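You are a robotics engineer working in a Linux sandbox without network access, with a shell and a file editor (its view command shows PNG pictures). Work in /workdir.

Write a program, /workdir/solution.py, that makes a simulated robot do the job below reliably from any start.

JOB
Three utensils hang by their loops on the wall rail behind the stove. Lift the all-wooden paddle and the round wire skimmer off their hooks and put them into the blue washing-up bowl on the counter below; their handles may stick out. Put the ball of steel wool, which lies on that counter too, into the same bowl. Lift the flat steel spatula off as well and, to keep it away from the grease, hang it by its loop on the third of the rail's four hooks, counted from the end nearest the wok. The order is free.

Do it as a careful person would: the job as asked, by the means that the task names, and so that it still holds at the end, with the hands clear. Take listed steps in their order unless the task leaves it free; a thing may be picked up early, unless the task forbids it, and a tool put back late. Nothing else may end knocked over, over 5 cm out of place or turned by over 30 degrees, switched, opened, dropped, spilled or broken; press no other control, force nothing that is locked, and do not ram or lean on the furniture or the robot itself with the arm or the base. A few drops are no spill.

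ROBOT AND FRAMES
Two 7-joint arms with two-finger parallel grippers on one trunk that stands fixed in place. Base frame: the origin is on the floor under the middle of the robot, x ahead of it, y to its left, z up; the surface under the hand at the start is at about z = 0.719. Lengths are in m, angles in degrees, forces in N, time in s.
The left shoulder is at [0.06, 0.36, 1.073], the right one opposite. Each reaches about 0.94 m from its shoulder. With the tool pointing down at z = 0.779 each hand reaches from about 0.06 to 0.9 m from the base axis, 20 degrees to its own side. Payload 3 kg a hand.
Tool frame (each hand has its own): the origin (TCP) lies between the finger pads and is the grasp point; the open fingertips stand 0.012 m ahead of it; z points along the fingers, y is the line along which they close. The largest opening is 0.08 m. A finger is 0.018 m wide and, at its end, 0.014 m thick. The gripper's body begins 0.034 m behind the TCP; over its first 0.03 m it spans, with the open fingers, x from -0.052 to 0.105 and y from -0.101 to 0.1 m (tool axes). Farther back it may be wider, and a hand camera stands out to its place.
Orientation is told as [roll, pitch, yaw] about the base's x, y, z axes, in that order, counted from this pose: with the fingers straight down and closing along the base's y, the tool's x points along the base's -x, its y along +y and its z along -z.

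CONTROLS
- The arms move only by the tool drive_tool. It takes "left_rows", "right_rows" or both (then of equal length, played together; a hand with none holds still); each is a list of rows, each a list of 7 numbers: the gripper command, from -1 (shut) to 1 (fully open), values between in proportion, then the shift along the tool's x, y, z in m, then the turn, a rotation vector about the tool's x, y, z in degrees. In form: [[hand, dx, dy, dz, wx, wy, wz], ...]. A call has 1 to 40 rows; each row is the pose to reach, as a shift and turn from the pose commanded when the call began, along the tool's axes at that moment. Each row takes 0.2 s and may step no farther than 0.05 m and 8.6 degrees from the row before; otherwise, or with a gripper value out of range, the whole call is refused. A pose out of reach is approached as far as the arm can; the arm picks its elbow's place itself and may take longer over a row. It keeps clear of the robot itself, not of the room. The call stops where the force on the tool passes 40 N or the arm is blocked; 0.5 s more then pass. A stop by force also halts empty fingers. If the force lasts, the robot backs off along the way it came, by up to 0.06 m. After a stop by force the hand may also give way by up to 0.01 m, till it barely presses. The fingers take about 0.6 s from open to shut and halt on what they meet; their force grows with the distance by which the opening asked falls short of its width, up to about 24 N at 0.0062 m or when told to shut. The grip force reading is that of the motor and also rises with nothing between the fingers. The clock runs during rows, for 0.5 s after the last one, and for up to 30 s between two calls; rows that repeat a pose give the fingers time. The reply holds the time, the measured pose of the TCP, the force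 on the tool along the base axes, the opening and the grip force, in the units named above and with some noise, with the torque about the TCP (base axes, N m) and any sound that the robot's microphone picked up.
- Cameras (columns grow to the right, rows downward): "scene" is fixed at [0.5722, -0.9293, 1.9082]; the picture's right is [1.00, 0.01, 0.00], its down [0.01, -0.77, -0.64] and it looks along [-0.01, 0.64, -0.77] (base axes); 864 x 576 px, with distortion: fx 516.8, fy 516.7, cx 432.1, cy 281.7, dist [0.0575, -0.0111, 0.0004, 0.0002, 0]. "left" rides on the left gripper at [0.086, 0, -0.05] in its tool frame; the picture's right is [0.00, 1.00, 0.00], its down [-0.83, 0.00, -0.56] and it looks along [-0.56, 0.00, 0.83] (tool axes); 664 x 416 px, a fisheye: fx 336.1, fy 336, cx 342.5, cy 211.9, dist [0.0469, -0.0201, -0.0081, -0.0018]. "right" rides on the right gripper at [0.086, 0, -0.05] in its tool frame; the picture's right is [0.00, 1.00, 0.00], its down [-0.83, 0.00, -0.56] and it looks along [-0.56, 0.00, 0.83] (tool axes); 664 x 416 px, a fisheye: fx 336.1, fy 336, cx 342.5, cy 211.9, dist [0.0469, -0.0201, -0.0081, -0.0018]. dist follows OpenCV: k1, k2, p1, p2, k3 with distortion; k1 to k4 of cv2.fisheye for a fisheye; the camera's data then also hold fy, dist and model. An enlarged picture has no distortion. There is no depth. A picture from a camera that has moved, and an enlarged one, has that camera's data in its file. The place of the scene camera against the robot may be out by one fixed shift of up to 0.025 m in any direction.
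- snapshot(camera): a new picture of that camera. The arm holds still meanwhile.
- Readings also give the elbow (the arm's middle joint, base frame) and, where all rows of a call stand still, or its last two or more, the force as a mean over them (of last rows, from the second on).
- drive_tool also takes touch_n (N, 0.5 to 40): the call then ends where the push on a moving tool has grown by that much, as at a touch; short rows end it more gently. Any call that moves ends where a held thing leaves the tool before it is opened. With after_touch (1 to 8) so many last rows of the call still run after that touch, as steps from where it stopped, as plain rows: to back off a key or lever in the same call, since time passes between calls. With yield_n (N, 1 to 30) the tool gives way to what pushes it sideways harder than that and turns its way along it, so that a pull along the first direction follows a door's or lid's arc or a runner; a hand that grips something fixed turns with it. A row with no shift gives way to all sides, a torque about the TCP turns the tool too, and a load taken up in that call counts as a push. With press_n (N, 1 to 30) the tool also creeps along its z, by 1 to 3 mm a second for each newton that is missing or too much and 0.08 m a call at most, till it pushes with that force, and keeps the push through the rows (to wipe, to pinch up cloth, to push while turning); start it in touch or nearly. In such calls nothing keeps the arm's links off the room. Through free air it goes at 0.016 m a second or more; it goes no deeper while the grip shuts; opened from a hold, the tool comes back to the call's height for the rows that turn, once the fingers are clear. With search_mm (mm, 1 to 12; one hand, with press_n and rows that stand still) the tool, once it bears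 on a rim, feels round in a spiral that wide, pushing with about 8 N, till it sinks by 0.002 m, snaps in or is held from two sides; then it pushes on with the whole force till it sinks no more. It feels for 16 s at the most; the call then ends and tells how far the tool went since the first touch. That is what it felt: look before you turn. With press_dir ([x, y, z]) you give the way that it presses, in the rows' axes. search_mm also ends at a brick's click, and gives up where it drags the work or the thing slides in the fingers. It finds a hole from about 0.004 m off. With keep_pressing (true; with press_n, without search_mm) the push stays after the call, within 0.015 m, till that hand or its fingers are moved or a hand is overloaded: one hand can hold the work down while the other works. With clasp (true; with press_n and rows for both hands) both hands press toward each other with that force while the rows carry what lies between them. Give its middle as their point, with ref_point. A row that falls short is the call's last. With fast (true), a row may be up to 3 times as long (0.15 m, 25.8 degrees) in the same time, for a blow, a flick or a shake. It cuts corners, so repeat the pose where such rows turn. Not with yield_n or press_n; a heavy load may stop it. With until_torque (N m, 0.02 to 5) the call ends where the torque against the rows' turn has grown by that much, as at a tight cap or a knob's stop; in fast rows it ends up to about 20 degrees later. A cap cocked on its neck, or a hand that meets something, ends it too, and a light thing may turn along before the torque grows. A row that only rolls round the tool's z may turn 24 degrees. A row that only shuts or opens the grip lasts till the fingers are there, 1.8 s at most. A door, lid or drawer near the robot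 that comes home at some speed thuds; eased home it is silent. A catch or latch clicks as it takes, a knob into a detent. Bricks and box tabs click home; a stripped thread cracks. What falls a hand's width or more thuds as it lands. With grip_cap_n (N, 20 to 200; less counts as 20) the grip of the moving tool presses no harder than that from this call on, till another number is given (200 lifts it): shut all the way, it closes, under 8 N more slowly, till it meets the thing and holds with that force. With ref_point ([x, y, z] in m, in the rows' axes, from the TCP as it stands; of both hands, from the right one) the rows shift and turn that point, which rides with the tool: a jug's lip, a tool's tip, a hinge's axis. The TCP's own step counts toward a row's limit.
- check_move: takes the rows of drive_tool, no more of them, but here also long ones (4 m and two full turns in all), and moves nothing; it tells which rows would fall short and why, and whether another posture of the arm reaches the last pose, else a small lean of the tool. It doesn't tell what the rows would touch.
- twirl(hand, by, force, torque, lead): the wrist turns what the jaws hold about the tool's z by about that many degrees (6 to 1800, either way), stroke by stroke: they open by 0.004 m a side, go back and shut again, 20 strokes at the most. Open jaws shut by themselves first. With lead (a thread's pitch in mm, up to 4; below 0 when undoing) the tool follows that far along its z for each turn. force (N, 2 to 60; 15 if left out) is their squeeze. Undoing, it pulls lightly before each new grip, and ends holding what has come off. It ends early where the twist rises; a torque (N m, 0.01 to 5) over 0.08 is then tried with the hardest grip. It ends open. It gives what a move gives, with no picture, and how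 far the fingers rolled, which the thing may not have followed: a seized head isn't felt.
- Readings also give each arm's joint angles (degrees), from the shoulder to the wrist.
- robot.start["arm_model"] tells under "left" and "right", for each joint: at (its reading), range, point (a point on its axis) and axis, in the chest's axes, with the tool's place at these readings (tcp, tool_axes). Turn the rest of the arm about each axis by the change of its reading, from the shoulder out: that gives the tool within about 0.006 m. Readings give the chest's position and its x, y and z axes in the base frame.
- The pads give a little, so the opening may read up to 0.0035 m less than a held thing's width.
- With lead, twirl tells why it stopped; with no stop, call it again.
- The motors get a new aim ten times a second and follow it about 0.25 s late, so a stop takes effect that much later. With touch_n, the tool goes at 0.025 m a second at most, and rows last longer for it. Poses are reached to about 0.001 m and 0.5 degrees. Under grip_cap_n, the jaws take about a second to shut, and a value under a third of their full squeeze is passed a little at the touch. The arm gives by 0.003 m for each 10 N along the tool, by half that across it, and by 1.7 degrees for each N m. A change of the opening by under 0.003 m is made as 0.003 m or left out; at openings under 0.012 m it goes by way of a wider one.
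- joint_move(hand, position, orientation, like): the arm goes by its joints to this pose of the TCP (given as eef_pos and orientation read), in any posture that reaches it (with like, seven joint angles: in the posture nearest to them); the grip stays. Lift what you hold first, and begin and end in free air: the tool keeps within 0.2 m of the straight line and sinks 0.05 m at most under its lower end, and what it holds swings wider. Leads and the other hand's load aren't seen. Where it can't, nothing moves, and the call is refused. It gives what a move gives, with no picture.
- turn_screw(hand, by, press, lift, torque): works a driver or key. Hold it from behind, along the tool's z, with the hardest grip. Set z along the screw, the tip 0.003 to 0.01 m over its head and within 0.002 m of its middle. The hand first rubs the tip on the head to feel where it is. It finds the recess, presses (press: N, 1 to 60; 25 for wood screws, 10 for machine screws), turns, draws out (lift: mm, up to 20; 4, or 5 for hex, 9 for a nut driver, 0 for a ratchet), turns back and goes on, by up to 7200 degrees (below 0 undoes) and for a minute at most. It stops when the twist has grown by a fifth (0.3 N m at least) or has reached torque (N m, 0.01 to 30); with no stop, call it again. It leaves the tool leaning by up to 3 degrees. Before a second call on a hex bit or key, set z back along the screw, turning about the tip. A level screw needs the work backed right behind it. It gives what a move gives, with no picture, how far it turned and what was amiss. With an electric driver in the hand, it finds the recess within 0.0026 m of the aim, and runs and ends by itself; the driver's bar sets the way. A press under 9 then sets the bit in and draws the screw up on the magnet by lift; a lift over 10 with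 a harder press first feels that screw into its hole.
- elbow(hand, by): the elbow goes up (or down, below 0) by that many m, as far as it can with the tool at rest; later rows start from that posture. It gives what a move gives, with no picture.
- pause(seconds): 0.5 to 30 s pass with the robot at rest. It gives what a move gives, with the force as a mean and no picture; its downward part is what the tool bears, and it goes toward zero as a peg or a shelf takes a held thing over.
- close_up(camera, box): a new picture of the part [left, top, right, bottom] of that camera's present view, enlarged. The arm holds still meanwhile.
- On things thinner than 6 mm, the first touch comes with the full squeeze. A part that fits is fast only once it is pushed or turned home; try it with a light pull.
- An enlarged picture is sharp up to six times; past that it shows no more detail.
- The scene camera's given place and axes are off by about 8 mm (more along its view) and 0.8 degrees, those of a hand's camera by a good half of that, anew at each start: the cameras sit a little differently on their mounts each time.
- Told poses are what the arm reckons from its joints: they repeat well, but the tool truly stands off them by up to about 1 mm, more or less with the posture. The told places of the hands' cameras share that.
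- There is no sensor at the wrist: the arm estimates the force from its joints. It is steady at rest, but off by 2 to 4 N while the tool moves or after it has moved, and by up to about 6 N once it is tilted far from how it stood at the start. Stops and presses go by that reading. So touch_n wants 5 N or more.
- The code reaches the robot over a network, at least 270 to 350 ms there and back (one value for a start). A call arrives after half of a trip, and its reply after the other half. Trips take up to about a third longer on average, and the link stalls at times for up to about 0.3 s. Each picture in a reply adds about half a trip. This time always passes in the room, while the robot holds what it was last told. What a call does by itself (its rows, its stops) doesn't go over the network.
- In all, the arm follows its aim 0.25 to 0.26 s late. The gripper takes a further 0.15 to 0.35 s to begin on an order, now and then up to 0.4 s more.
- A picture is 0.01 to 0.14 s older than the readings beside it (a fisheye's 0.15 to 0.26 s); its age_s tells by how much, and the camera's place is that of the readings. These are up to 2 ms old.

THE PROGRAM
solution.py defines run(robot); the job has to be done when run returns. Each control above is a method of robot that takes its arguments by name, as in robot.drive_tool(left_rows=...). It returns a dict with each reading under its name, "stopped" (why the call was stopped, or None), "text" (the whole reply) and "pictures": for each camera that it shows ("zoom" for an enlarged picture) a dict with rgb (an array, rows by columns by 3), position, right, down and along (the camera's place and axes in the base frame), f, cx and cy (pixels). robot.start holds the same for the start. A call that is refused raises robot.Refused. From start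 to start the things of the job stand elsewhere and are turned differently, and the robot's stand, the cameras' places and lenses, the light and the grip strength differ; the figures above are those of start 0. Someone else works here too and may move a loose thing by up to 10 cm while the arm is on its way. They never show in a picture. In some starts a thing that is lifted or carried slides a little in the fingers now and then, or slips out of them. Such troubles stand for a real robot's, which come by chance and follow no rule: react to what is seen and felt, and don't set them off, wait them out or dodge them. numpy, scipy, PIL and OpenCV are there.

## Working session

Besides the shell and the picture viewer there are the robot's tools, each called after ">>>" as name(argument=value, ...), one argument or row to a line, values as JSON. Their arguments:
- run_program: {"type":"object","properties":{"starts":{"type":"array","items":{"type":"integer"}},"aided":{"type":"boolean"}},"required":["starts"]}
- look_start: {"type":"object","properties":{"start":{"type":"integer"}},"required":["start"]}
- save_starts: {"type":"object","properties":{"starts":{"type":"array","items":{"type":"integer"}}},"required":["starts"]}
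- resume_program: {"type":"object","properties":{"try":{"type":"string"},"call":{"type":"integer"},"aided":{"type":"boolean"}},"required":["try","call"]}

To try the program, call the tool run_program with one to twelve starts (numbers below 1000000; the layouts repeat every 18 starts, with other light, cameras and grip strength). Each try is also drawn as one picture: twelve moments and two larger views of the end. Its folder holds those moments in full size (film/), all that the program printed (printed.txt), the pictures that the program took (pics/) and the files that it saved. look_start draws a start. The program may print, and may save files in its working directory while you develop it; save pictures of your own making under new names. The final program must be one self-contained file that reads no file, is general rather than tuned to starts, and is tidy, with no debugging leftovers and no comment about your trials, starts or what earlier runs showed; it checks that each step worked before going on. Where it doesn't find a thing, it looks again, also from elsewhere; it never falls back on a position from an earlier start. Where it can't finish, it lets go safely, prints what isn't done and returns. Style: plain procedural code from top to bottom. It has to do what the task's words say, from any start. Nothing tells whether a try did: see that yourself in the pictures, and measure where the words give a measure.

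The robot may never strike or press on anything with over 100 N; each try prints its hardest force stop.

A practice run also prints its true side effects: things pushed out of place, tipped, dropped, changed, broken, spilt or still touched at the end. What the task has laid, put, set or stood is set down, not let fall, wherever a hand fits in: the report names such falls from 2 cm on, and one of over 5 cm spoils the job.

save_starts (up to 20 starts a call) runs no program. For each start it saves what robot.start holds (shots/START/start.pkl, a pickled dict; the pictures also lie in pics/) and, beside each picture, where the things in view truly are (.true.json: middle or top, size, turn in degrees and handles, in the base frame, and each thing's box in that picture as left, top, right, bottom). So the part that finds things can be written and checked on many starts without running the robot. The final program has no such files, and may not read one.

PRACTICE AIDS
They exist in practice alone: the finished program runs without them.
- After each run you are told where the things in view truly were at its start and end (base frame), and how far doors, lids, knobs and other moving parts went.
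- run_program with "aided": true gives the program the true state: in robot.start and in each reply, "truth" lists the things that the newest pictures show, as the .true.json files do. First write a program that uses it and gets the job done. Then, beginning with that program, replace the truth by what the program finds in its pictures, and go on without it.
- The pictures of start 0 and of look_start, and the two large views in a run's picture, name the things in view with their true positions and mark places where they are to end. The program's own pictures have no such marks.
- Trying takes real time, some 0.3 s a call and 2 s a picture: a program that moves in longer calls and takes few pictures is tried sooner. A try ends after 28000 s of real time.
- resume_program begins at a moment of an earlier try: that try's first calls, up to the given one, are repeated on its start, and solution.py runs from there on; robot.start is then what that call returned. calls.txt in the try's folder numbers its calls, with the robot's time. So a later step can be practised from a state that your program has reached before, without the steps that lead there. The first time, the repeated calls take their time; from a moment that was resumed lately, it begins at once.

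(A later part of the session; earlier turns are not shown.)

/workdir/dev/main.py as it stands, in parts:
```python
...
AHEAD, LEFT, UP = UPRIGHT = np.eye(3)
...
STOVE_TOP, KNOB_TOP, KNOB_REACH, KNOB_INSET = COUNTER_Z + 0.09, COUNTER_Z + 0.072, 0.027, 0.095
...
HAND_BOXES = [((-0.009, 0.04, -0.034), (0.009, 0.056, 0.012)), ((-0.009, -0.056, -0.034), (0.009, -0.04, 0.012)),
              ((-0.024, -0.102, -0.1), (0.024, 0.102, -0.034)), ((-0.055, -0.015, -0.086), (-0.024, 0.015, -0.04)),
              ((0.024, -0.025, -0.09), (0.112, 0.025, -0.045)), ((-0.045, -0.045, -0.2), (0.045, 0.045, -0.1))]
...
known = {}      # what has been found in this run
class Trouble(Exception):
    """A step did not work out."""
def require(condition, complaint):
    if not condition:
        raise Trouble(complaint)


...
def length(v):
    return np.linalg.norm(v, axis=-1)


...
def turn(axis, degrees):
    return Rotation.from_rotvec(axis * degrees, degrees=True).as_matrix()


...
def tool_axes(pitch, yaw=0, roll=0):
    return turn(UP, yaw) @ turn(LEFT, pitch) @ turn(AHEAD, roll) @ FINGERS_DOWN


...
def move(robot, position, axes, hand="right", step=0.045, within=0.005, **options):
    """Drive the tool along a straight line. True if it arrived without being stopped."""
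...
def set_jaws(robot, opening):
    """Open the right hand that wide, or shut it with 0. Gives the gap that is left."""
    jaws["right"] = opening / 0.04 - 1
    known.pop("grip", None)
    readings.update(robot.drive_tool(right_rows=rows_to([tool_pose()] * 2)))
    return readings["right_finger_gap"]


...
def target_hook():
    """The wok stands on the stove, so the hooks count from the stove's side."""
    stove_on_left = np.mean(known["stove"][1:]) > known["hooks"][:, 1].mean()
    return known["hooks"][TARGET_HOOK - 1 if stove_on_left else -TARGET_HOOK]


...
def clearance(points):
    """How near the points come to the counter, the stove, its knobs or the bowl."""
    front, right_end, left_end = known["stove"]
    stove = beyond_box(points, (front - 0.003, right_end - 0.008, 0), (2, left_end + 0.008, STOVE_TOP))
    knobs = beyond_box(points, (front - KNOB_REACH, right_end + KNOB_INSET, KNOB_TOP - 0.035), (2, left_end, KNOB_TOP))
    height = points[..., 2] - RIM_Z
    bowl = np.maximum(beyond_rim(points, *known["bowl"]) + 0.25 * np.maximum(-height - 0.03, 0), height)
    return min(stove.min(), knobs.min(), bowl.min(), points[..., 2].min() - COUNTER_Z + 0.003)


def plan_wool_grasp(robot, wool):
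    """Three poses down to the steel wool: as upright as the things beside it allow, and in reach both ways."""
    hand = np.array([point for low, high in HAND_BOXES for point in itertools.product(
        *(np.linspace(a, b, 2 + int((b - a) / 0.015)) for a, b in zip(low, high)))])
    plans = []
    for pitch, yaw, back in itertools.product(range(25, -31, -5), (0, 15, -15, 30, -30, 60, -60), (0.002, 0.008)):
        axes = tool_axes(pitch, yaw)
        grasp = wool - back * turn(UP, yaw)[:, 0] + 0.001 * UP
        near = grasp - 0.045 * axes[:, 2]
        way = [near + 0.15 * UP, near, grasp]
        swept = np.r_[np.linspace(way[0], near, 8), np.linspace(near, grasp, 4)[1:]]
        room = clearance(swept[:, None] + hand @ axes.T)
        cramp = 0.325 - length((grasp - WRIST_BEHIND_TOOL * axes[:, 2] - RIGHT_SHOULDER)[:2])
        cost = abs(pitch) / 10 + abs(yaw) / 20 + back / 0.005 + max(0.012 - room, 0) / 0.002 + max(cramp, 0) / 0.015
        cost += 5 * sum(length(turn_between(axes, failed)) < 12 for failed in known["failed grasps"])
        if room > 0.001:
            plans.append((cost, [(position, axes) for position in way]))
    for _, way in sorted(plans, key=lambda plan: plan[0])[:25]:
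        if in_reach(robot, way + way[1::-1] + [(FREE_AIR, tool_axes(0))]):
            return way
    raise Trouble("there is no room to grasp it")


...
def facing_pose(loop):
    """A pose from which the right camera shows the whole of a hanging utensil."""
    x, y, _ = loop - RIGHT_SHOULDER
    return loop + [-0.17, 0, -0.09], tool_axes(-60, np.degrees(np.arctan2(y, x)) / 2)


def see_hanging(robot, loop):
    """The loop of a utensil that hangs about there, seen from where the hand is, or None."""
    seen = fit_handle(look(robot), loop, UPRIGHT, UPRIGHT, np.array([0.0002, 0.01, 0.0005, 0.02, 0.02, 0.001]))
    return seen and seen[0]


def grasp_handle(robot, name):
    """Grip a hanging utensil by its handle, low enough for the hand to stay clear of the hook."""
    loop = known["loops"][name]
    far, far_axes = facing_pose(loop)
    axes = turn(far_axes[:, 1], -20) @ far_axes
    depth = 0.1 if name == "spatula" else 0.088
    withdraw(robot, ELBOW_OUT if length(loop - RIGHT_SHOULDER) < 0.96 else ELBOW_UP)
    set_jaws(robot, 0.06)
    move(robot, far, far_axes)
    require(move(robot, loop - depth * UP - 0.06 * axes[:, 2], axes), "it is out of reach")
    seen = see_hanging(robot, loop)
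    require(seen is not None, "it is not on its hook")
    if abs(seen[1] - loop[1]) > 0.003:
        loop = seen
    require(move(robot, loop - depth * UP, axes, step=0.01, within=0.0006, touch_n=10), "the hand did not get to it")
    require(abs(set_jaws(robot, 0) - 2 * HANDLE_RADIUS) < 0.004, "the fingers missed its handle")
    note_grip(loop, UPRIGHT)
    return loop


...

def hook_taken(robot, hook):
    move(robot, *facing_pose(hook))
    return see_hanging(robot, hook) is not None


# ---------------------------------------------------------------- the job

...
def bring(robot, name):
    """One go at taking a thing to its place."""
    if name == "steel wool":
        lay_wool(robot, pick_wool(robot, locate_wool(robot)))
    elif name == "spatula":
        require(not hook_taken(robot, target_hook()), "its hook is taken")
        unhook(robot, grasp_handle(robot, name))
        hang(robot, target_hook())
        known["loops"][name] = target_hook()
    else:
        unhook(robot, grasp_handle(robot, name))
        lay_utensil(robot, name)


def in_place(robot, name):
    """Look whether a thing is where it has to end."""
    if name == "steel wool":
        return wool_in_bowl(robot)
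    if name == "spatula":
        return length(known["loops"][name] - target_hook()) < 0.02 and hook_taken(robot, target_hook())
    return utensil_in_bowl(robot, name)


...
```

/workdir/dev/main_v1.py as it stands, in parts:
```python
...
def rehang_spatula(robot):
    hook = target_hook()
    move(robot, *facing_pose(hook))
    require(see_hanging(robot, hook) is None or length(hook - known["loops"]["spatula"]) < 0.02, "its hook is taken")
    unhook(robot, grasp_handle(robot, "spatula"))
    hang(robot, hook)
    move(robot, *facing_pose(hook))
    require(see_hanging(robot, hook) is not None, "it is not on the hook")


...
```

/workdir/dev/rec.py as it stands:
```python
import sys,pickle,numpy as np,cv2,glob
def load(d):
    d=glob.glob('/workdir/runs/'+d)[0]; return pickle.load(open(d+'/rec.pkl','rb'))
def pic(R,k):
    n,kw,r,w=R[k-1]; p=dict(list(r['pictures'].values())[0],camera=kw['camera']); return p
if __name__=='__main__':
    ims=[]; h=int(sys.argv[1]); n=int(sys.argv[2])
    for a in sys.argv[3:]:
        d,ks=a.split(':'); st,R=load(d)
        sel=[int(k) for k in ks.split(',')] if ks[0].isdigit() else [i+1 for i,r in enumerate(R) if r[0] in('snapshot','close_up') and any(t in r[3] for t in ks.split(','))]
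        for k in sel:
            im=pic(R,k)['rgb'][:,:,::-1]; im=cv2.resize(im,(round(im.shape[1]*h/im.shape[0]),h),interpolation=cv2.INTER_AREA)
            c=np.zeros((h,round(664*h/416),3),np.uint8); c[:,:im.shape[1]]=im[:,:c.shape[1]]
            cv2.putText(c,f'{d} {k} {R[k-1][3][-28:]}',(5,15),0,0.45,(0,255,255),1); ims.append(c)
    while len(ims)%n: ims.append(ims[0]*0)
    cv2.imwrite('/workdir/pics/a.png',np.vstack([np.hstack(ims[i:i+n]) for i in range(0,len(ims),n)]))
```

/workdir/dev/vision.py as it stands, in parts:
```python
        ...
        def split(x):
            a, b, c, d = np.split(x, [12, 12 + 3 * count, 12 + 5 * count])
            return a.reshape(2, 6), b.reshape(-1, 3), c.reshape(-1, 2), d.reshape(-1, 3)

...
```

```bash
cd /workdir/dev && python - <<'EOF'
s=open('main.py').read()
def rep(a,b):
    global s
    assert s.count(a)==1,(s.count(a),a)
    s=s.replace(a,b)
rep('''              ((-0.024, -0.102, -0.1), (0.024, 0.102, -0.034)),''','''              ((-0.01, 0.05, -0.034), (0.01, 0.075, -0.014)), ((-0.01, -0.075, -0.034), (0.01, -0.05, -0.014)),
              ((-0.025, -0.102, -0.1), (0.025, 0.102, -0.034)),''')
rep('''(front - 0.003, right_end - 0.008, 0), (2, left_end + 0.008, STOVE_TOP))''','''(front - 0.004, right_end - 0.01, 0), (2, left_end + 0.01, STOVE_TOP))''')
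rep('''    for pitch, yaw, back in itertools.product(range(25, -31, -5), (0, 15, -15, 30, -30, 60, -60), (0.002, 0.008)):
''','''    for pitch, yaw, back in itertools.product(range(25, -31, -5), range(-60, 91, 15), (0.002, 0.008)):
''')
rep('''def grasp_handle(robot, name):''','''def find_hanging(robot, loop):
    """Look for a utensil that hangs about there, from in front and from aside. Gives its loop, or None."""
    position, axes = facing_pose(loop)
    for shift in (0 * UP, -0.03 * AHEAD - 0.06 * LEFT):
        move(robot, position + shift, axes)
        seen = see_hanging(robot, loop)
        if seen is not None:
            return seen


def grasp_handle(robot, name):''')
a=s.index('    move(robot, far, far_axes)\n'); b=s.index('    require(move(robot, loop - depth * UP, axes, step=0.01')
s=s[:a]+'''    seen = find_hanging(robot, loop)
    require(seen is not None, "it is not on its hook")
    require(move(robot, seen - depth * UP - 0.06 * axes[:, 2], axes), "it is out of reach")
    seen = see_hanging(robot, seen)
    require(seen is not None, "it is no longer on its hook")
    if abs(seen[1] - loop[1]) > 0.003:
        loop = seen
'''+s[b:]
rep('''    far, far_axes = facing_pose(loop)
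    axes = turn(far_axes[:, 1], -20) @ far_axes
''','''    axes = facing_pose(loop)[1] @ turn(LEFT, -20)
''')
a=s.index('def hook_taken('); b=s.index('# ---------------------------------------------------------------- the job')
s=s[:a]+s[b:]
rep('''require(not hook_taken(robot, target_hook()), "its hook is taken")''','''require(find_hanging(robot, target_hook()) is None, "its hook is taken")''')
rep('''        return length(known["loops"][name] - target_hook()) < 0.02 and hook_taken(robot, target_hook())
''','''        hook = target_hook()
        return length(known["loops"][name] - hook) < 0.02 and find_hanging(robot, hook) is not None
''')
open('main.py','w').write(s)
EOF
python - <<'EOF'
import sys; sys.path.insert(0,'/workdir/dev')
from main import *
a=tool_axes(-60,7); print(np.abs(turn(a[:,1],-20)@a - a@turn(LEFT,-20)).max())
EOF
awk 'length>120{print FILENAME": "FNR}' main.py; cd ..; cat dev/main.py dev/debug.py > solution.py
```

```text
2.220446049250313e-16
```

>>> run_program(
  starts=[48,49,50,51,52,53,54,60,61,62,63,64],
  aided=true,
)

```text
start 48: the program ran to its end; ended at 340 s after 168 calls; force stops 0; side effects: none; picture: runs/016_start48/film.png
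truly, at the start (base frame, m): wooden rice paddle middle [0.908, -0.37, 1.222], turned -90.0 degrees; washing up bowl middle [0.641, -0.406, 0.794], turned 105.0 degrees; noodle skimmer middle [0.909, -0.24, 1.21], turned -90.0 degrees; steel scourer middle [0.396, -0.116, 0.737], turned -11.0 degrees; wok spatula middle [0.908, -0.11, 1.217], turned -90.0 degrees; utensil peg three top [0.908, -0.37, 1.383], turned -90.0 degrees
truly, at the end (base frame, m): wooden rice paddle middle [0.675, -0.437, 0.811], turned -72.0 degrees; washing up bowl middle [0.641, -0.406, 0.794], turned 105.0 degrees; noodle skimmer middle [0.663, -0.358, 0.813], turned -78.0 degrees; steel scourer middle [0.673, -0.402, 0.741], turned 5.0 degrees; wok spatula middle [0.908, -0.37, 1.217], turned -90.0 degrees; utensil peg three top [0.908, -0.37, 1.383], turned -90.0 degrees
truly, parts that move: extractor fan switch turns from -10 (shut) to 10 (open) degrees: -10 at the start, -10 to -10 on the way, -10 at the end; right ring knob turns from 0 (shut) to 160 (open) degrees: -0 at the start, -0 to -0 on the way, -0 at the end; stove cupboard right door turns from 0 (shut) to 105 (open) degrees: 0 at the start, 0 to 0 on the way, 0 at the end
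The steel wool is in the bowl.
The paddle is in the bowl.
The skimmer is in the bowl.
The spatula is on the third hook.

start 49: the program ran to its end; ended at 282 s after 155 calls; force stops 0; side effects: none; picture: runs/016_start49/film.png
truly, at the start (base frame, m): wooden rice paddle middle [0.908, -0.42, 1.222], turned -90.0 degrees; washing up bowl middle [0.653, -0.426, 0.794], turned 106.0 degrees; noodle skimmer middle [0.909, -0.29, 1.21], turned -90.0 degrees; steel scourer middle [0.36, -0.27, 0.737], turned 0.0 degrees; wok spatula middle [0.908, -0.16, 1.217], turned -90.0 degrees; utensil peg three top [0.908, -0.42, 1.383], turned -90.0 degrees
truly, at the end (base frame, m): wooden rice paddle middle [0.698, -0.457, 0.814], turned -71.0 degrees; washing up bowl middle [0.653, -0.426, 0.794], turned 106.0 degrees; noodle skimmer middle [0.675, -0.379, 0.813], turned -77.0 degrees; steel scourer middle [0.687, -0.417, 0.741], turned 16.0 degrees; wok spatula middle [0.909, -0.421, 1.217], turned -90.0 degrees; utensil peg three top [0.908, -0.42, 1.383], turned -90.0 degrees
truly, parts that move: extractor fan switch turns from -10 (shut) to 10 (open) degrees: -10 at the start, -10 to -10 on the way, -10 at the end; right ring knob turns from 0 (shut) to 160 (open) degrees: -0 at the start, -0 to -0 on the way, -0 at the end; stove cupboard right door turns from 0 (shut) to 105 (open) degrees: 0 at the start, 0 to 0 on the way, 0 at the end
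The steel wool is in the bowl.
The paddle is in the bowl.
The skimmer is in the bowl.
The spatula is on the third hook.

start 50: the program ran to its end; ended at 317 s after 156 calls; force stops 0; side effects: none; picture: runs/016_start50/film.png
truly, at the start (base frame, m): wooden rice paddle middle [0.958, -0.42, 1.222], turned -90.0 degrees; washing up bowl middle [0.718, -0.422, 0.794], turned -84.0 degrees; noodle skimmer middle [0.959, -0.29, 1.21], turned -90.0 degrees; steel scourer middle [0.43, -0.455, 0.737], turned -6.0 degrees; wok spatula middle [0.958, -0.16, 1.217], turned -90.0 degrees; utensil peg three top [0.958, -0.42, 1.383], turned -90.0 degrees
truly, at the end (base frame, m): wooden rice paddle middle [0.747, -0.459, 0.811], turned -80.0 degrees; washing up bowl middle [0.718, -0.422, 0.794], turned -84.0 degrees; noodle skimmer middle [0.747, -0.377, 0.813], turned -88.0 degrees; steel scourer middle [0.751, -0.417, 0.741], turned 0.0 degrees; wok spatula middle [0.959, -0.421, 1.217], turned -90.0 degrees; utensil peg three top [0.958, -0.42, 1.383], turned -90.0 degrees
truly, parts that move: extractor fan switch turns from -10 (shut) to 10 (open) degrees: -10 at the start, -10 to -10 on the way, -10 at the end; right ring knob turns from 0 (shut) to 160 (open) degrees: -0 at the start, -0 to -0 on the way, -0 at the end; stove cupboard right door turns from 0 (shut) to 105 (open) degrees: 0 at the start, 0 to 0 on the way, 0 at the end
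The steel wool is in the bowl.
The paddle is in the bowl.
The skimmer is in the bowl.
The spatula is on the third hook.

start 51: the program ran to its end; ended at 283 s after 154 calls; force stops 0; side effects: none; picture: runs/016_start51/film.png
truly, at the start (base frame, m): wooden rice paddle middle [0.858, -0.42, 1.222], turned -90.0 degrees; washing up bowl middle [0.54, -0.472, 0.794], turned -89.0 degrees; noodle skimmer middle [0.859, -0.29, 1.21], turned -90.0 degrees; steel scourer middle [0.319, -0.178, 0.737], turned -124.0 degrees; wok spatula middle [0.858, -0.16, 1.217], turned -90.0 degrees; utensil peg three top [0.858, -0.42, 1.383], turned -90.0 degrees
truly, at the end (base frame, m): wooden rice paddle middle [0.575, -0.511, 0.814], turned -86.0 degrees; washing up bowl middle [0.54, -0.472, 0.794], turned -89.0 degrees; noodle skimmer middle [0.573, -0.432, 0.813], turned -92.0 degrees; steel scourer middle [0.578, -0.471, 0.741], turned -122.0 degrees; wok spatula middle [0.859, -0.42, 1.217], turned -90.0 degrees; utensil peg three top [0.858, -0.42, 1.383], turned -90.0 degrees; sticky rice pot middle [0.58, -0.055, 0.943], turned 0.0 degrees
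truly, parts that move: extractor fan switch turns from -10 (shut) to 10 (open) degrees: -10 at the start, -10 to -10 on the way, -10 at the end; right ring knob turns from 0 (shut) to 160 (open) degrees: -0 at the start, -0 to -0 on the way, -0 at the end; stove cupboard right door turns from 0 (shut) to 105 (open) degrees: 0 at the start, 0 to 0 on the way, 0 at the end
The steel wool is in the bowl.
The paddle is in the bowl.
The skimmer is in the bowl.
The spatula is on the third hook.

start 52: the program ran to its end; ended at 302 s after 153 calls; force stops 0; side effects: none; picture: runs/016_start52/film.png
truly, at the start (base frame, m): wooden rice paddle middle [0.908, -0.37, 1.222], turned -90.0 degrees; washing up bowl middle [0.664, -0.331, 0.794], turned 174.0 degrees; noodle skimmer middle [0.909, -0.24, 1.21], turned -90.0 degrees; steel scourer middle [0.376, -0.338, 0.737], turned -96.0 degrees; wok spatula middle [0.908, -0.11, 1.217], turned -90.0 degrees; utensil peg three top [0.908, -0.37, 1.383], turned -90.0 degrees
truly, at the end (base frame, m): wooden rice paddle middle [0.675, -0.37, 0.8], turned -93.0 degrees; washing up bowl middle [0.664, -0.331, 0.794], turned 174.0 degrees; noodle skimmer middle [0.698, -0.295, 0.807], turned -100.0 degrees; steel scourer middle [0.697, -0.335, 0.741], turned -103.0 degrees; wok spatula middle [0.908, -0.371, 1.217], turned -90.0 degrees; utensil peg three top [0.908, -0.37, 1.383], turned -90.0 degrees
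truly, parts that move: extractor fan switch turns from -10 (shut) to 10 (open) degrees: -10 at the start, -10 to -10 on the way, -10 at the end; right ring knob turns from 0 (shut) to 160 (open) degrees: -0 at the start, -0 to -0 on the way, -0 at the end; stove cupboard right door turns from 0 (shut) to 105 (open) degrees: 0 at the start, 0 to 0 on the way, 0 at the end
The steel wool is in the bowl.
The paddle is in the bowl.
The skimmer is in the bowl.
The spatula is on the third hook.

start 53: the program ran to its end; ended at 290 s after 155 calls; force stops 0; side effects: none; picture: runs/016_start53/film.png
truly, at the start (base frame, m): wooden rice paddle middle [0.908, -0.37, 1.222], turned -90.0 degrees; washing up bowl middle [0.692, -0.382, 0.794], turned 96.0 degrees; noodle skimmer middle [0.909, -0.24, 1.21], turned -90.0 degrees; steel scourer middle [0.428, -0.31, 0.737], turned -94.0 degrees; wok spatula middle [0.908, -0.11, 1.217], turned -90.0 degrees; utensil peg three top [0.908, -0.37, 1.383], turned -90.0 degrees
truly, at the end (base frame, m): wooden rice paddle middle [0.732, -0.419, 0.814], turned -81.0 degrees; washing up bowl middle [0.692, -0.382, 0.794], turned 96.0 degrees; noodle skimmer middle [0.734, -0.337, 0.817], turned -87.0 degrees; steel scourer middle [0.726, -0.377, 0.741], turned -93.0 degrees; wok spatula middle [0.908, -0.37, 1.217], turned -90.0 degrees; utensil peg three top [0.908, -0.37, 1.383], turned -90.0 degrees
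truly, parts that move: extractor fan switch turns from -10 (shut) to 10 (open) degrees: -10 at the start, -10 to -10 on the way, -10 at the end; right ring knob turns from 0 (shut) to 160 (open) degrees: -0 at the start, -0 to -0 on the way, -0 at the end
The steel wool is in the bowl.
The paddle is in the bowl.
The skimmer is in the bowl.
The spatula is on the third hook.

start 54: the program ran to its end; ended at 298 s after 154 calls; force stops 0; side effects: none; picture: runs/016_start54/film.png
truly, at the start (base frame, m): wooden rice paddle middle [0.858, -0.42, 1.222], turned -90.0 degrees; washing up bowl middle [0.637, -0.428, 0.794], turned -91.0 degrees; noodle skimmer middle [0.859, -0.29, 1.21], turned -90.0 degrees; steel scourer middle [0.342, -0.567, 0.737], turned -148.0 degrees; wok spatula middle [0.858, -0.16, 1.217], turned -90.0 degrees; utensil peg three top [0.858, -0.42, 1.383], turned -90.0 degrees
truly, at the end (base frame, m): wooden rice paddle middle [0.673, -0.467, 0.815], turned -87.0 degrees; washing up bowl middle [0.637, -0.428, 0.794], turned -91.0 degrees; noodle skimmer middle [0.672, -0.385, 0.813], turned -93.0 degrees; steel scourer middle [0.674, -0.427, 0.741], turned -145.0 degrees; wok spatula middle [0.858, -0.419, 1.217], turned -90.0 degrees; utensil peg three top [0.858, -0.42, 1.383], turned -90.0 degrees; sticky rice pot middle [0.58, -0.055, 0.943], turned 0.0 degrees
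truly, parts that move: extractor fan switch turns from -10 (shut) to 10 (open) degrees: -10 at the start, -10 to -10 on the way, -10 at the end; right ring knob turns from 0 (shut) to 160 (open) degrees: -0 at the start, -0 to -0 on the way, -0 at the end
The steel wool is in the bowl.
The paddle is in the bowl.
The skimmer is in the bowl.
The spatula is on the third hook.

start 60: the program ran to its end; ended at 291 s after 154 calls; force stops 0; side effects: none; picture: runs/016_start60/film.png
truly, at the start (base frame, m): wooden rice paddle middle [0.858, -0.37, 1.222], turned -90.0 degrees; washing up bowl middle [0.585, -0.335, 0.794], turned -2.0 degrees; noodle skimmer middle [0.859, -0.24, 1.21], turned -90.0 degrees; steel scourer middle [0.334, -0.227, 0.737], turned 99.0 degrees; wok spatula middle [0.858, -0.11, 1.217], turned -90.0 degrees; utensil peg three top [0.858, -0.37, 1.383], turned -90.0 degrees
truly, at the end (base frame, m): wooden rice paddle middle [0.6, -0.375, 0.8], turned -89.0 degrees; washing up bowl middle [0.585, -0.335, 0.794], turned -2.0 degrees; noodle skimmer middle [0.615, -0.296, 0.806], turned -95.0 degrees; steel scourer middle [0.617, -0.334, 0.741], turned 98.0 degrees; wok spatula middle [0.859, -0.37, 1.217], turned -90.0 degrees; utensil peg three top [0.858, -0.37, 1.383], turned -90.0 degrees
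truly, parts that move: extractor fan switch turns from -10 (shut) to 10 (open) degrees: -10 at the start, -10 to -10 on the way, -10 at the end; right ring knob turns from 0 (shut) to 160 (open) degrees: -0 at the start, -0 to -0 on the way, -0 at the end; stove cupboard right door turns from 0 (shut) to 105 (open) degrees: 0 at the start, 0 to 0 on the way, 0 at the end
The steel wool is in the bowl.
The paddle is in the bowl.
The skimmer is in the bowl.
The spatula is on the third hook.

start 61: the program ran to its end; ended at 293 s after 155 calls; force stops 0; side effects: none; picture: runs/016_start61/film.png
truly, at the start (base frame, m): wooden rice paddle middle [0.858, -0.42, 1.222], turned -90.0 degrees; washing up bowl middle [0.57, -0.499, 0.794], turned 0.0 degrees; noodle skimmer middle [0.859, -0.29, 1.21], turned -90.0 degrees; steel scourer middle [0.312, -0.279, 0.737], turned 179.0 degrees; wok spatula middle [0.858, -0.16, 1.217], turned -90.0 degrees; utensil peg three top [0.858, -0.42, 1.383], turned -90.0 degrees
truly, at the end (base frame, m): wooden rice paddle middle [0.59, -0.54, 0.801], turned -87.0 degrees; washing up bowl middle [0.57, -0.499, 0.794], turned 0.0 degrees; noodle skimmer middle [0.601, -0.46, 0.807], turned -93.0 degrees; steel scourer middle [0.609, -0.501, 0.741], turned 176.0 degrees; wok spatula middle [0.86, -0.419, 1.217], turned -90.0 degrees; utensil peg three top [0.858, -0.42, 1.383], turned -90.0 degrees; sticky rice pot middle [0.58, -0.055, 0.943], turned 0.0 degrees
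truly, parts that move: extractor fan switch turns from -10 (shut) to 10 (open) degrees: -10 at the start, -10 to -10 on the way, -10 at the end; right ring knob turns from 0 (shut) to 160 (open) degrees: -0 at the start, -0 to -0 on the way, -0 at the end; stove cupboard right door turns from 0 (shut) to 105 (open) degrees: 0 at the start, 0 to 0 on the way, 0 at the end
The steel wool is in the bowl.
The paddle is in the bowl.
The skimmer is in the bowl.
The spatula is on the third hook.

start 62: the program ran to its end; ended at 296 s after 155 calls; force stops 0; side effects: none; picture: runs/016_start62/film.png
truly, at the start (base frame, m): wooden rice paddle middle [0.858, -0.37, 1.222], turned -90.0 degrees; washing up bowl middle [0.633, -0.416, 0.794], turned -98.0 degrees; noodle skimmer middle [0.859, -0.24, 1.21], turned -90.0 degrees; steel scourer middle [0.367, -0.24, 0.737], turned 22.0 degrees; wok spatula middle [0.858, -0.11, 1.217], turned -90.0 degrees; utensil peg three top [0.858, -0.37, 1.383], turned -90.0 degrees
truly, at the end (base frame, m): wooden rice paddle middle [0.652, -0.46, 0.811], turned -95.0 degrees; washing up bowl middle [0.633, -0.416, 0.794], turned -97.0 degrees; noodle skimmer middle [0.672, -0.382, 0.813], turned -102.0 degrees; steel scourer middle [0.666, -0.42, 0.741], turned -16.0 degrees; wok spatula middle [0.859, -0.368, 1.217], turned -90.0 degrees; utensil peg three top [0.858, -0.37, 1.383], turned -90.0 degrees
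truly, parts that move: extractor fan switch turns from -10 (shut) to 10 (open) degrees: -10 at the start, -10 to -10 on the way, -10 at the end; right ring knob turns from 0 (shut) to 160 (open) degrees: -0 at the start, -0 to -0 on the way, -0 at the end
The steel wool is in the bowl.
The paddle is in the bowl.
The skimmer is in the bowl.
The spatula is on the third hook.

start 63: the program ran to its end; ended at 294 s after 155 calls; force stops 0; side effects: none; picture: runs/016_start63/film.png
truly, at the start (base frame, m): wooden rice paddle middle [0.858, -0.42, 1.222], turned -90.0 degrees; washing up bowl middle [0.627, -0.44, 0.794], turned 4.0 degrees; noodle skimmer middle [0.859, -0.29, 1.21], turned -90.0 degrees; steel scourer middle [0.319, -0.142, 0.737], turned -99.0 degrees; wok spatula middle [0.858, -0.16, 1.217], turned -90.0 degrees; utensil peg three top [0.858, -0.42, 1.383], turned -90.0 degrees
truly, at the end (base frame, m): wooden rice paddle middle [0.648, -0.478, 0.8], turned -82.0 degrees; washing up bowl middle [0.627, -0.44, 0.794], turned 4.0 degrees; noodle skimmer middle [0.653, -0.399, 0.806], turned -89.0 degrees; steel scourer middle [0.661, -0.439, 0.741], turned -99.0 degrees; wok spatula middle [0.858, -0.42, 1.217], turned -90.0 degrees; utensil peg three top [0.858, -0.42, 1.383], turned -90.0 degrees; sticky rice pot middle [0.58, -0.055, 0.943], turned 0.0 degrees
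truly, parts that move: extractor fan switch turns from -10 (shut) to 10 (open) degrees: -10 at the start, -10 to -10 on the way, -10 at the end; right ring knob turns from 0 (shut) to 160 (open) degrees: -0 at the start, -0 to -0 on the way, -0 at the end; stove cupboard right door turns from 0 (shut) to 105 (open) degrees: 0 at the start, 0 to 0 on the way, 0 at the end
The steel wool is in the bowl.
The paddle is in the bowl.
The skimmer is in the bowl.
The spatula is on the third hook.

start 64: the program ran to its end; ended at 299 s after 156 calls; force stops 0; side effects: none; picture: runs/016_start64/film.png
truly, at the start (base frame, m): wooden rice paddle middle [0.858, -0.42, 1.222], turned -90.0 degrees; washing up bowl middle [0.584, -0.403, 0.794], turned 81.0 degrees; noodle skimmer middle [0.859, -0.29, 1.21], turned -90.0 degrees; steel scourer middle [0.318, -0.26, 0.737], turned -28.0 degrees; wok spatula middle [0.858, -0.16, 1.217], turned -90.0 degrees; utensil peg three top [0.858, -0.42, 1.383], turned -90.0 degrees
truly, at the end (base frame, m): wooden rice paddle middle [0.602, -0.448, 0.811], turned -97.0 degrees; washing up bowl middle [0.584, -0.403, 0.794], turned 81.0 degrees; noodle skimmer middle [0.639, -0.373, 0.818], turned -103.0 degrees; steel scourer middle [0.619, -0.408, 0.741], turned -38.0 degrees; wok spatula middle [0.86, -0.42, 1.217], turned -90.0 degrees; utensil peg three top [0.858, -0.42, 1.383], turned -90.0 degrees; sticky rice pot middle [0.58, -0.055, 0.943], turned 0.0 degrees
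truly, parts that move: extractor fan switch turns from -10 (shut) to 10 (open) degrees: -10 at the start, -10 to -10 on the way, -10 at the end; right ring knob turns from 0 (shut) to 160 (open) degrees: -0 at the start, -0 to -0 on the way, -0 at the end; stove cupboard right door turns from 0 (shut) to 105 (open) degrees: 0 at the start, 0 to 0 on the way, 0 at the end
The steel wool is in the bowl.
The paddle is in the bowl.
The skimmer is in the bowl.
The spatula is on the third hook.
```

```bash
cd /workdir && python dev/summ.py '016_*'; cd dev; python rec.py 312 3 016_start64:wool_in_bowl 016_start53:wool_in_bowl 016_start62:wool_in_bowl
```

```text
== 016_start48 layout 12
   rail err [0.1, 1.4, 0.2, -0.1, 0.9, -0.1, 0.2, 0.0, -0.2]
   grips 89/-9.6 83/-9.2 100/-10.2 98/-13.1 98/-13.1
== 016_start49 layout 13
   rail err [0.3, 0.5, 0.5, -0.4, -0.4, 0.3, -0.6, -1.7, 0.1]
    96 settle/bring/unhook/follow_hook/carry t 182.7 [0.8456, -0.2897, 1.3065] [2.8, -54.0, 0.2] F [2.5, 0.6, 0.2] gap 0.0185 STOP stopped in row 7 (right hand): the force on the tool changed by as much as was asked; the commanded pos
   grips 88/-9.5 82/-9.7 82/-9.9 100/-9.4 99/-9.4 99/-9.4
== 016_start50 layout 14
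   rail err [1.3, 1.7, -0.1, 0.6, 1.4, -0.2, 0.4, 0.7, -0.2]
    44 settle/bring/pick_wool/set_jaws t 85.6 [0.4295, -0.4549, 0.7414] [-0.1, -0.2, 0.0] F [-1.0, 1.5, 0.2] gap 0.0493 STOP stopped in row 2 (right hand): the held thing left the tool; the commanded pose is now the measured one 
   grips 89/-10.0 89/-9.6 101/-10.4 100/-10.2 100/-10.1
== 016_start51 layout 15
   rail err [-1.6, 1.5, 0.6, -2.5, 0.5, 0.6, -2.4, -0.9, 0.4]
   grips 86/-9.6 87/-9.4 100/-10.0 99/-10.1 100/-10.1
== 016_start52 layout 16
   rail err [-1.0, -0.3, 1.4, -1.6, -1.0, 1.2, -1.8, -2.1, 0.9]
   grips 87/-9.9 87/-9.4 100/-10.1 99/-10.1 100/-10.2
== 016_start53 layout 17
   rail err [0.2, 2.0, 0.4, -0.9, 0.6, 0.2, -1.6, -0.7, 0.0]
   grips 87/-10.1 84/-9.3 101/-9.9 96/-13.6 97/-13.7
== 016_start54 layout 0
   rail err [0.1, 0.9, -0.4, -0.3, 0.2, -0.3, -0.1, -0.4, -0.3]
   grips 87/-9.7 88/-9.3 100/-10.0 100/-10.3 100/-10.1
== 016_start60 layout 6
   rail err [0.5, 0.4, -0.3, -0.3, 0.9, -0.3, -0.2, 0.9, -0.3]
   grips 88/-10.1 88/-9.8 99/-10.0 98/-10.0 99/-9.9
== 016_start61 layout 7
   rail err [-1.2, -0.5, 0.3, -1.8, -1.0, 0.4, -1.4, -1.4, 0.3]
   grips 86/-9.8 86/-8.9 98/-9.7 98/-9.8 100/-9.7
== 016_start62 layout 8
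   rail err [1.3, -0.6, -0.7, 0.3, -1.0, -0.7, 0.1, -1.1, -1.0]
   grips 88/-9.8 88/-9.6 100/-9.9 100/-10.1 100/-10.1
== 016_start63 layout 9
   rail err [-0.4, -0.6, 0.0, -0.9, -0.4, 0.3, -0.6, -0.9, 0.4]
   grips 88/-9.5 87/-9.5 96/-10.9 96/-11.0 97/-10.9
== 016_start64 layout 10
   rail err [-1.4, 1.3, -0.9, -1.8, 0.9, -0.9, -1.4, 0.6, -0.9]
   grips 87/-9.8 87/-9.5 99/-9.8 100/-10.0 100/-9.8
```

View /workdir/pics/a.png

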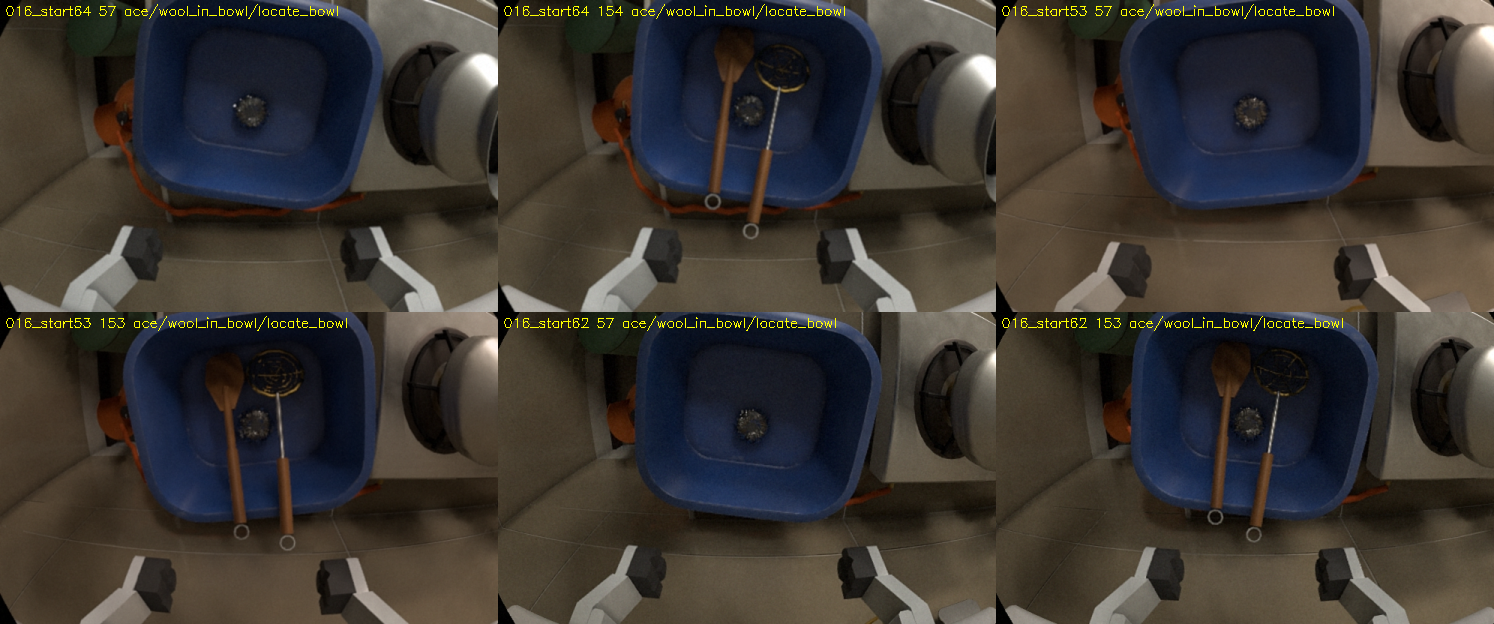

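```bash
cd /workdir && cut -c1-330 runs/016_start50/log.txt | sed -n '/^41 /,/^58 /p' | sed 's/ q \[[^]]*\]//'; python - <<'EOF'
import sys; sys.path.insert(0,'dev')
from rec import load
import numpy as np
for d in ('016_start64','016_start53'):
  st,R=load(d)
  for i,r in enumerate(R):
    if 'lay_utensil' in r[3] and r[2].get('truth') and r[0]!='snapshot' and i>100:
        o=[o for o in r[2]['truth'] if 'skimmer' in o['name']]
        if o: print(d,i+1,r[3][-22:],r[2]['right_eef_pos'],r[2]['right_orientation'],r[2]['right_finger_gap'],o[0]['centre'],o[0]['tilt'],'dist %.1f'%(1e3*np.linalg.norm(np.array(o[0]['centre'])-r[2]['right_eef_pos'])),r[2]['stopped'] and 'STOP')
EOF
```

```text
41 settle/bring/pick_wool t 80.3 [0.4291, -0.4544, 0.7874] [0.2, -0.2, 0.3] F [-0.2, 0.8, 0.4] gap 0.0801  
42 settle/bring/pick_wool snapshot
     > find_wool [ 0.4379 -0.4539  0.741 ] ([0.43, -0.455, 0.737], -6.0, 0) (0.0s)
43 settle/bring/pick_wool t 83.8 [0.4295, -0.4551, 0.7414] [-0.1, -0.2, 0.0] F [-0.7, 1.8, 0.4] gap 0.0801  
44 settle/bring/pick_wool/set_jaws t 85.6 [0.4295, -0.4549, 0.7414] [-0.1, -0.2, 0.0] F [-1.0, 1.5, 0.2] gap 0.0493 STOP stopped in row 2 (right hand): the held thing left the tool; the commanded pose is now the measured one 
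45 settle/bring/pick_wool t 87.1 [0.4288, -0.4541, 0.7879] [-0.1, -0.2, 0.0] F [-0.7, 0.5, -1.8] gap 0.0412  
46 settle/bring/pick_wool t 88.8 [0.4293, -0.4545, 0.9364] [0.2, 0.1, 0.0] F [-1.5, 0.5, 0.3] gap 0.0412  
47 settle/bring/pick_wool/withdraw t 90.0 [0.43, -0.454, 0.9994] [0.2, 0.2, 0.0] F [-0.7, 1.0, -0.8] gap 0.0412  
48 settle/bring/pick_wool/withdraw t 92.1 [0.4794, -0.3796, 1.2205] [0.2, 0.2, 0.0] F [-0.8, 1.9, -2.0] gap 0.0412  
49 settle/bring/lay_wool/locate_bowl t 94.5 [0.7395, -0.4201, 1.1516] [-0.1, 12.6, -0.2] F [-0.7, 1.7, -0.6] gap 0.0409  
50 settle/bring/lay_wool/locate_bowl snapshot
     > find_bowl (array([ 0.7153, -0.4203,  0.869 ]), np.int64(-84), 0.5305471420288086) ([0.718, -0.422, 0.794], -84.0, 0) (0.2s)
51 settle/bring/lay_wool t 97.3 [0.7488, -0.4165, 0.9394] [-0.4, 0.3, 6.2] F [0.3, 1.3, -0.9] gap 0.0409  
52 settle/bring/lay_wool t 104.2 [0.7507, -0.4161, 0.7896] [0.1, -0.1, 6.1] F [-0.3, 0.2, -0.6] gap 0.0409  
53 settle/bring/lay_wool t 107.8 [0.7497, -0.4165, 0.7452] [0.1, -0.1, 6.1] F [0.1, 0.8, 0.8] gap 0.0409 STOP stopped in row 13 (right hand): the force on the tool changed by as much as was asked; the commanded pose now  
54 settle/bring/lay_wool/set_jaws t 109.6 [0.7497, -0.4165, 0.7452] [0.1, -0.1, 6.1] F [0.2, 0.8, 0.6] gap 0.0801  
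55 settle/bring/lay_wool t 111.8 [0.751, -0.4173, 0.9947] [0.0, 0.1, 5.6] F [-1.1, 0.6, 0.0] gap 0.0801  
56 settle/in_place/wool_in_bowl/locate_bowl t 113.6 [0.735, -0.42, 1.1501] [-0.2, 12.9, 0.0] F [-0.8, 0.3, 0.8] gap 0.0801  
57 settle/in_place/wool_in_bowl/locate_bowl snapshot
     > find_bowl (array([ 0.7169, -0.4191,  0.869 ]), np.int64(-84), 0.6015877723693848) ([0.718, -0.422, 0.794], -84.0, 0) (0.2s)
     > find_wool [ 0.7513 -0.4154  0.741 ] ([0.751, -0.417, 0.741], 0.0, 0) (0.1s)
58 settle/bring/grasp_handle/withdraw t 117.4 [0.4815, -0.3802, 1.2213] [0.2, 0.1, -0.1] F [0.1, 1.1, 1.1] gap 0.0801  
016_start64 102 ring/lay_utensil/carry [0.6825, -0.2892, 1.3129] [2.2, -35.6, 0.4] 0.0184 [0.629, -0.289, 1.255] 45 dist 78.8 None
016_start64 103 ay_utensil/locate_bowl [0.6014, -0.4015, 1.1507] [0.4, 13.3, 0.1] 0.0184 [0.522, -0.402, 1.153] 93 dist 79.4 None
016_start64 105 ring/lay_utensil/carry [0.7021, -0.3875, 1.065] [2.5, -20.9, -12.4] 0.0184 [0.638, -0.372, 1.021] 58 dist 79.3 None
016_start64 106 ring/lay_utensil/carry [0.7029, -0.3883, 0.8934] [2.0, -21.1, -12.7] 0.0184 [0.639, -0.373, 0.849] 58 dist 79.3 None
016_start64 107 ring/lay_utensil/carry [0.7019, -0.3883, 0.8637] [2.4, -20.7, -12.8] 0.0184 [0.639, -0.373, 0.819] 57 dist 78.7 None
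016_start64 108 g/lay_utensil/set_jaws [0.702, -0.3882, 0.8638] [2.4, -20.7, -12.8] 0.0403 [0.639, -0.373, 0.818] 57 dist 79.4 None
016_start64 109 ttle/bring/lay_utensil [0.7017, -0.3896, 1.0634] [2.4, -20.6, -12.8] 0.0403 [0.639, -0.373, 0.818] 57 dist 253.8 None
016_start53 102 ay_utensil/locate_bowl [0.7101, -0.3814, 1.151] [0.0, 12.8, 0.2] 0.0182 [0.626, -0.382, 1.141] 85 dist 84.7 None
016_start53 104 ring/lay_utensil/carry [0.8037, -0.3332, 1.0648] [3.6, -20.9, 3.8] 0.0182 [0.74, -0.336, 1.01] 51 dist 84.1 None
016_start53 105 ring/lay_utensil/carry [0.8039, -0.3337, 0.8954] [3.3, -21.0, 4.2] 0.0182 [0.74, -0.337, 0.84] 51 dist 84.6 None
016_start53 106 ring/lay_utensil/carry [0.8033, -0.3327, 0.8654] [3.2, -20.9, 4.2] 0.0182 [0.734, -0.337, 0.818] 58 dist 84.1 None
016_start53 107 g/lay_utensil/set_jaws [0.8033, -0.3327, 0.8655] [3.2, -20.9, 4.2] 0.0403 [0.734, -0.337, 0.817] 58 dist 84.7 None
016_start53 108 ttle/bring/lay_utensil [0.8033, -0.3332, 1.065] [3.2, -20.9, 4.2] 0.0403 [0.734, -0.337, 0.817] 58 dist 257.5 None
```

```bash
cd /workdir && cat > dev/faults.py <<'EOF'

import os
_K = int(os.getcwd().split('start')[-1]) % 18 if 'start' in os.getcwd() else -1
def _once(name, when, act, nth=1):
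    f = globals()[name]; st = {'n': 0}
    def g(*a, **k):
        names = [fr.name for fr in traceback.extract_stack()]
        if all(w in names for w in when):
            st['n'] += 1
            if st['n'] == nth:
                print('FAULT', name); return act(f, *a, **k)
        return f(*a, **k)
    globals()[name] = g
def _raise(f, *a, **k): raise Trouble('injected')
def _after_raise(f, *a, **k): f(*a, **k); raise Trouble('injected')
def _drop(f, robot, *a, **k):
    g = known.get('grip'); set_jaws(robot, 0.07); set_jaws(robot, 0)
    if g: known['grip'] = g
    return f(robot, *a, **k)
def _shift(d):
    def act(f, *a, **k): return f(*a, **k) + np.array(d)
    return act
print('fault', _K, os.getcwd())
if _K == 0: _once('locate_bowl', ['lay_utensil'], _raise)
if _K == 1: _once('hang', [], lambda f, robot, hook: f(robot, hook + [0, 0.016, 0]))
if _K == 2: _once('unhook', [], _raise)
if _K == 3: _once('locate_bowl', ['lay_wool'], _raise)
if _K == 4: _once('note_grip', ['grasp_handle'], _raise)
if _K == 5: _once('withdraw', ['pick_wool'], _drop)
if _K == 6: _once('fit_rail', [], _after_raise)
if _K == 7: _once('fit_rail', [], _shift([0, 0.004, -0.003]))
if _K == 8: _once('fit_rail', [], _shift([-0.005, 0, 0.003]))
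if _K == 9: _once('lay_utensil', [], _drop)
if _K == 10: _once('hang', [], _drop)
if _K == 11: _once('locate_bowl', ['lay_utensil'], _drop, 2)
EOF
cat dev/main.py dev/debug.py dev/faults.py > solution.py
```

```text
(no output)
```

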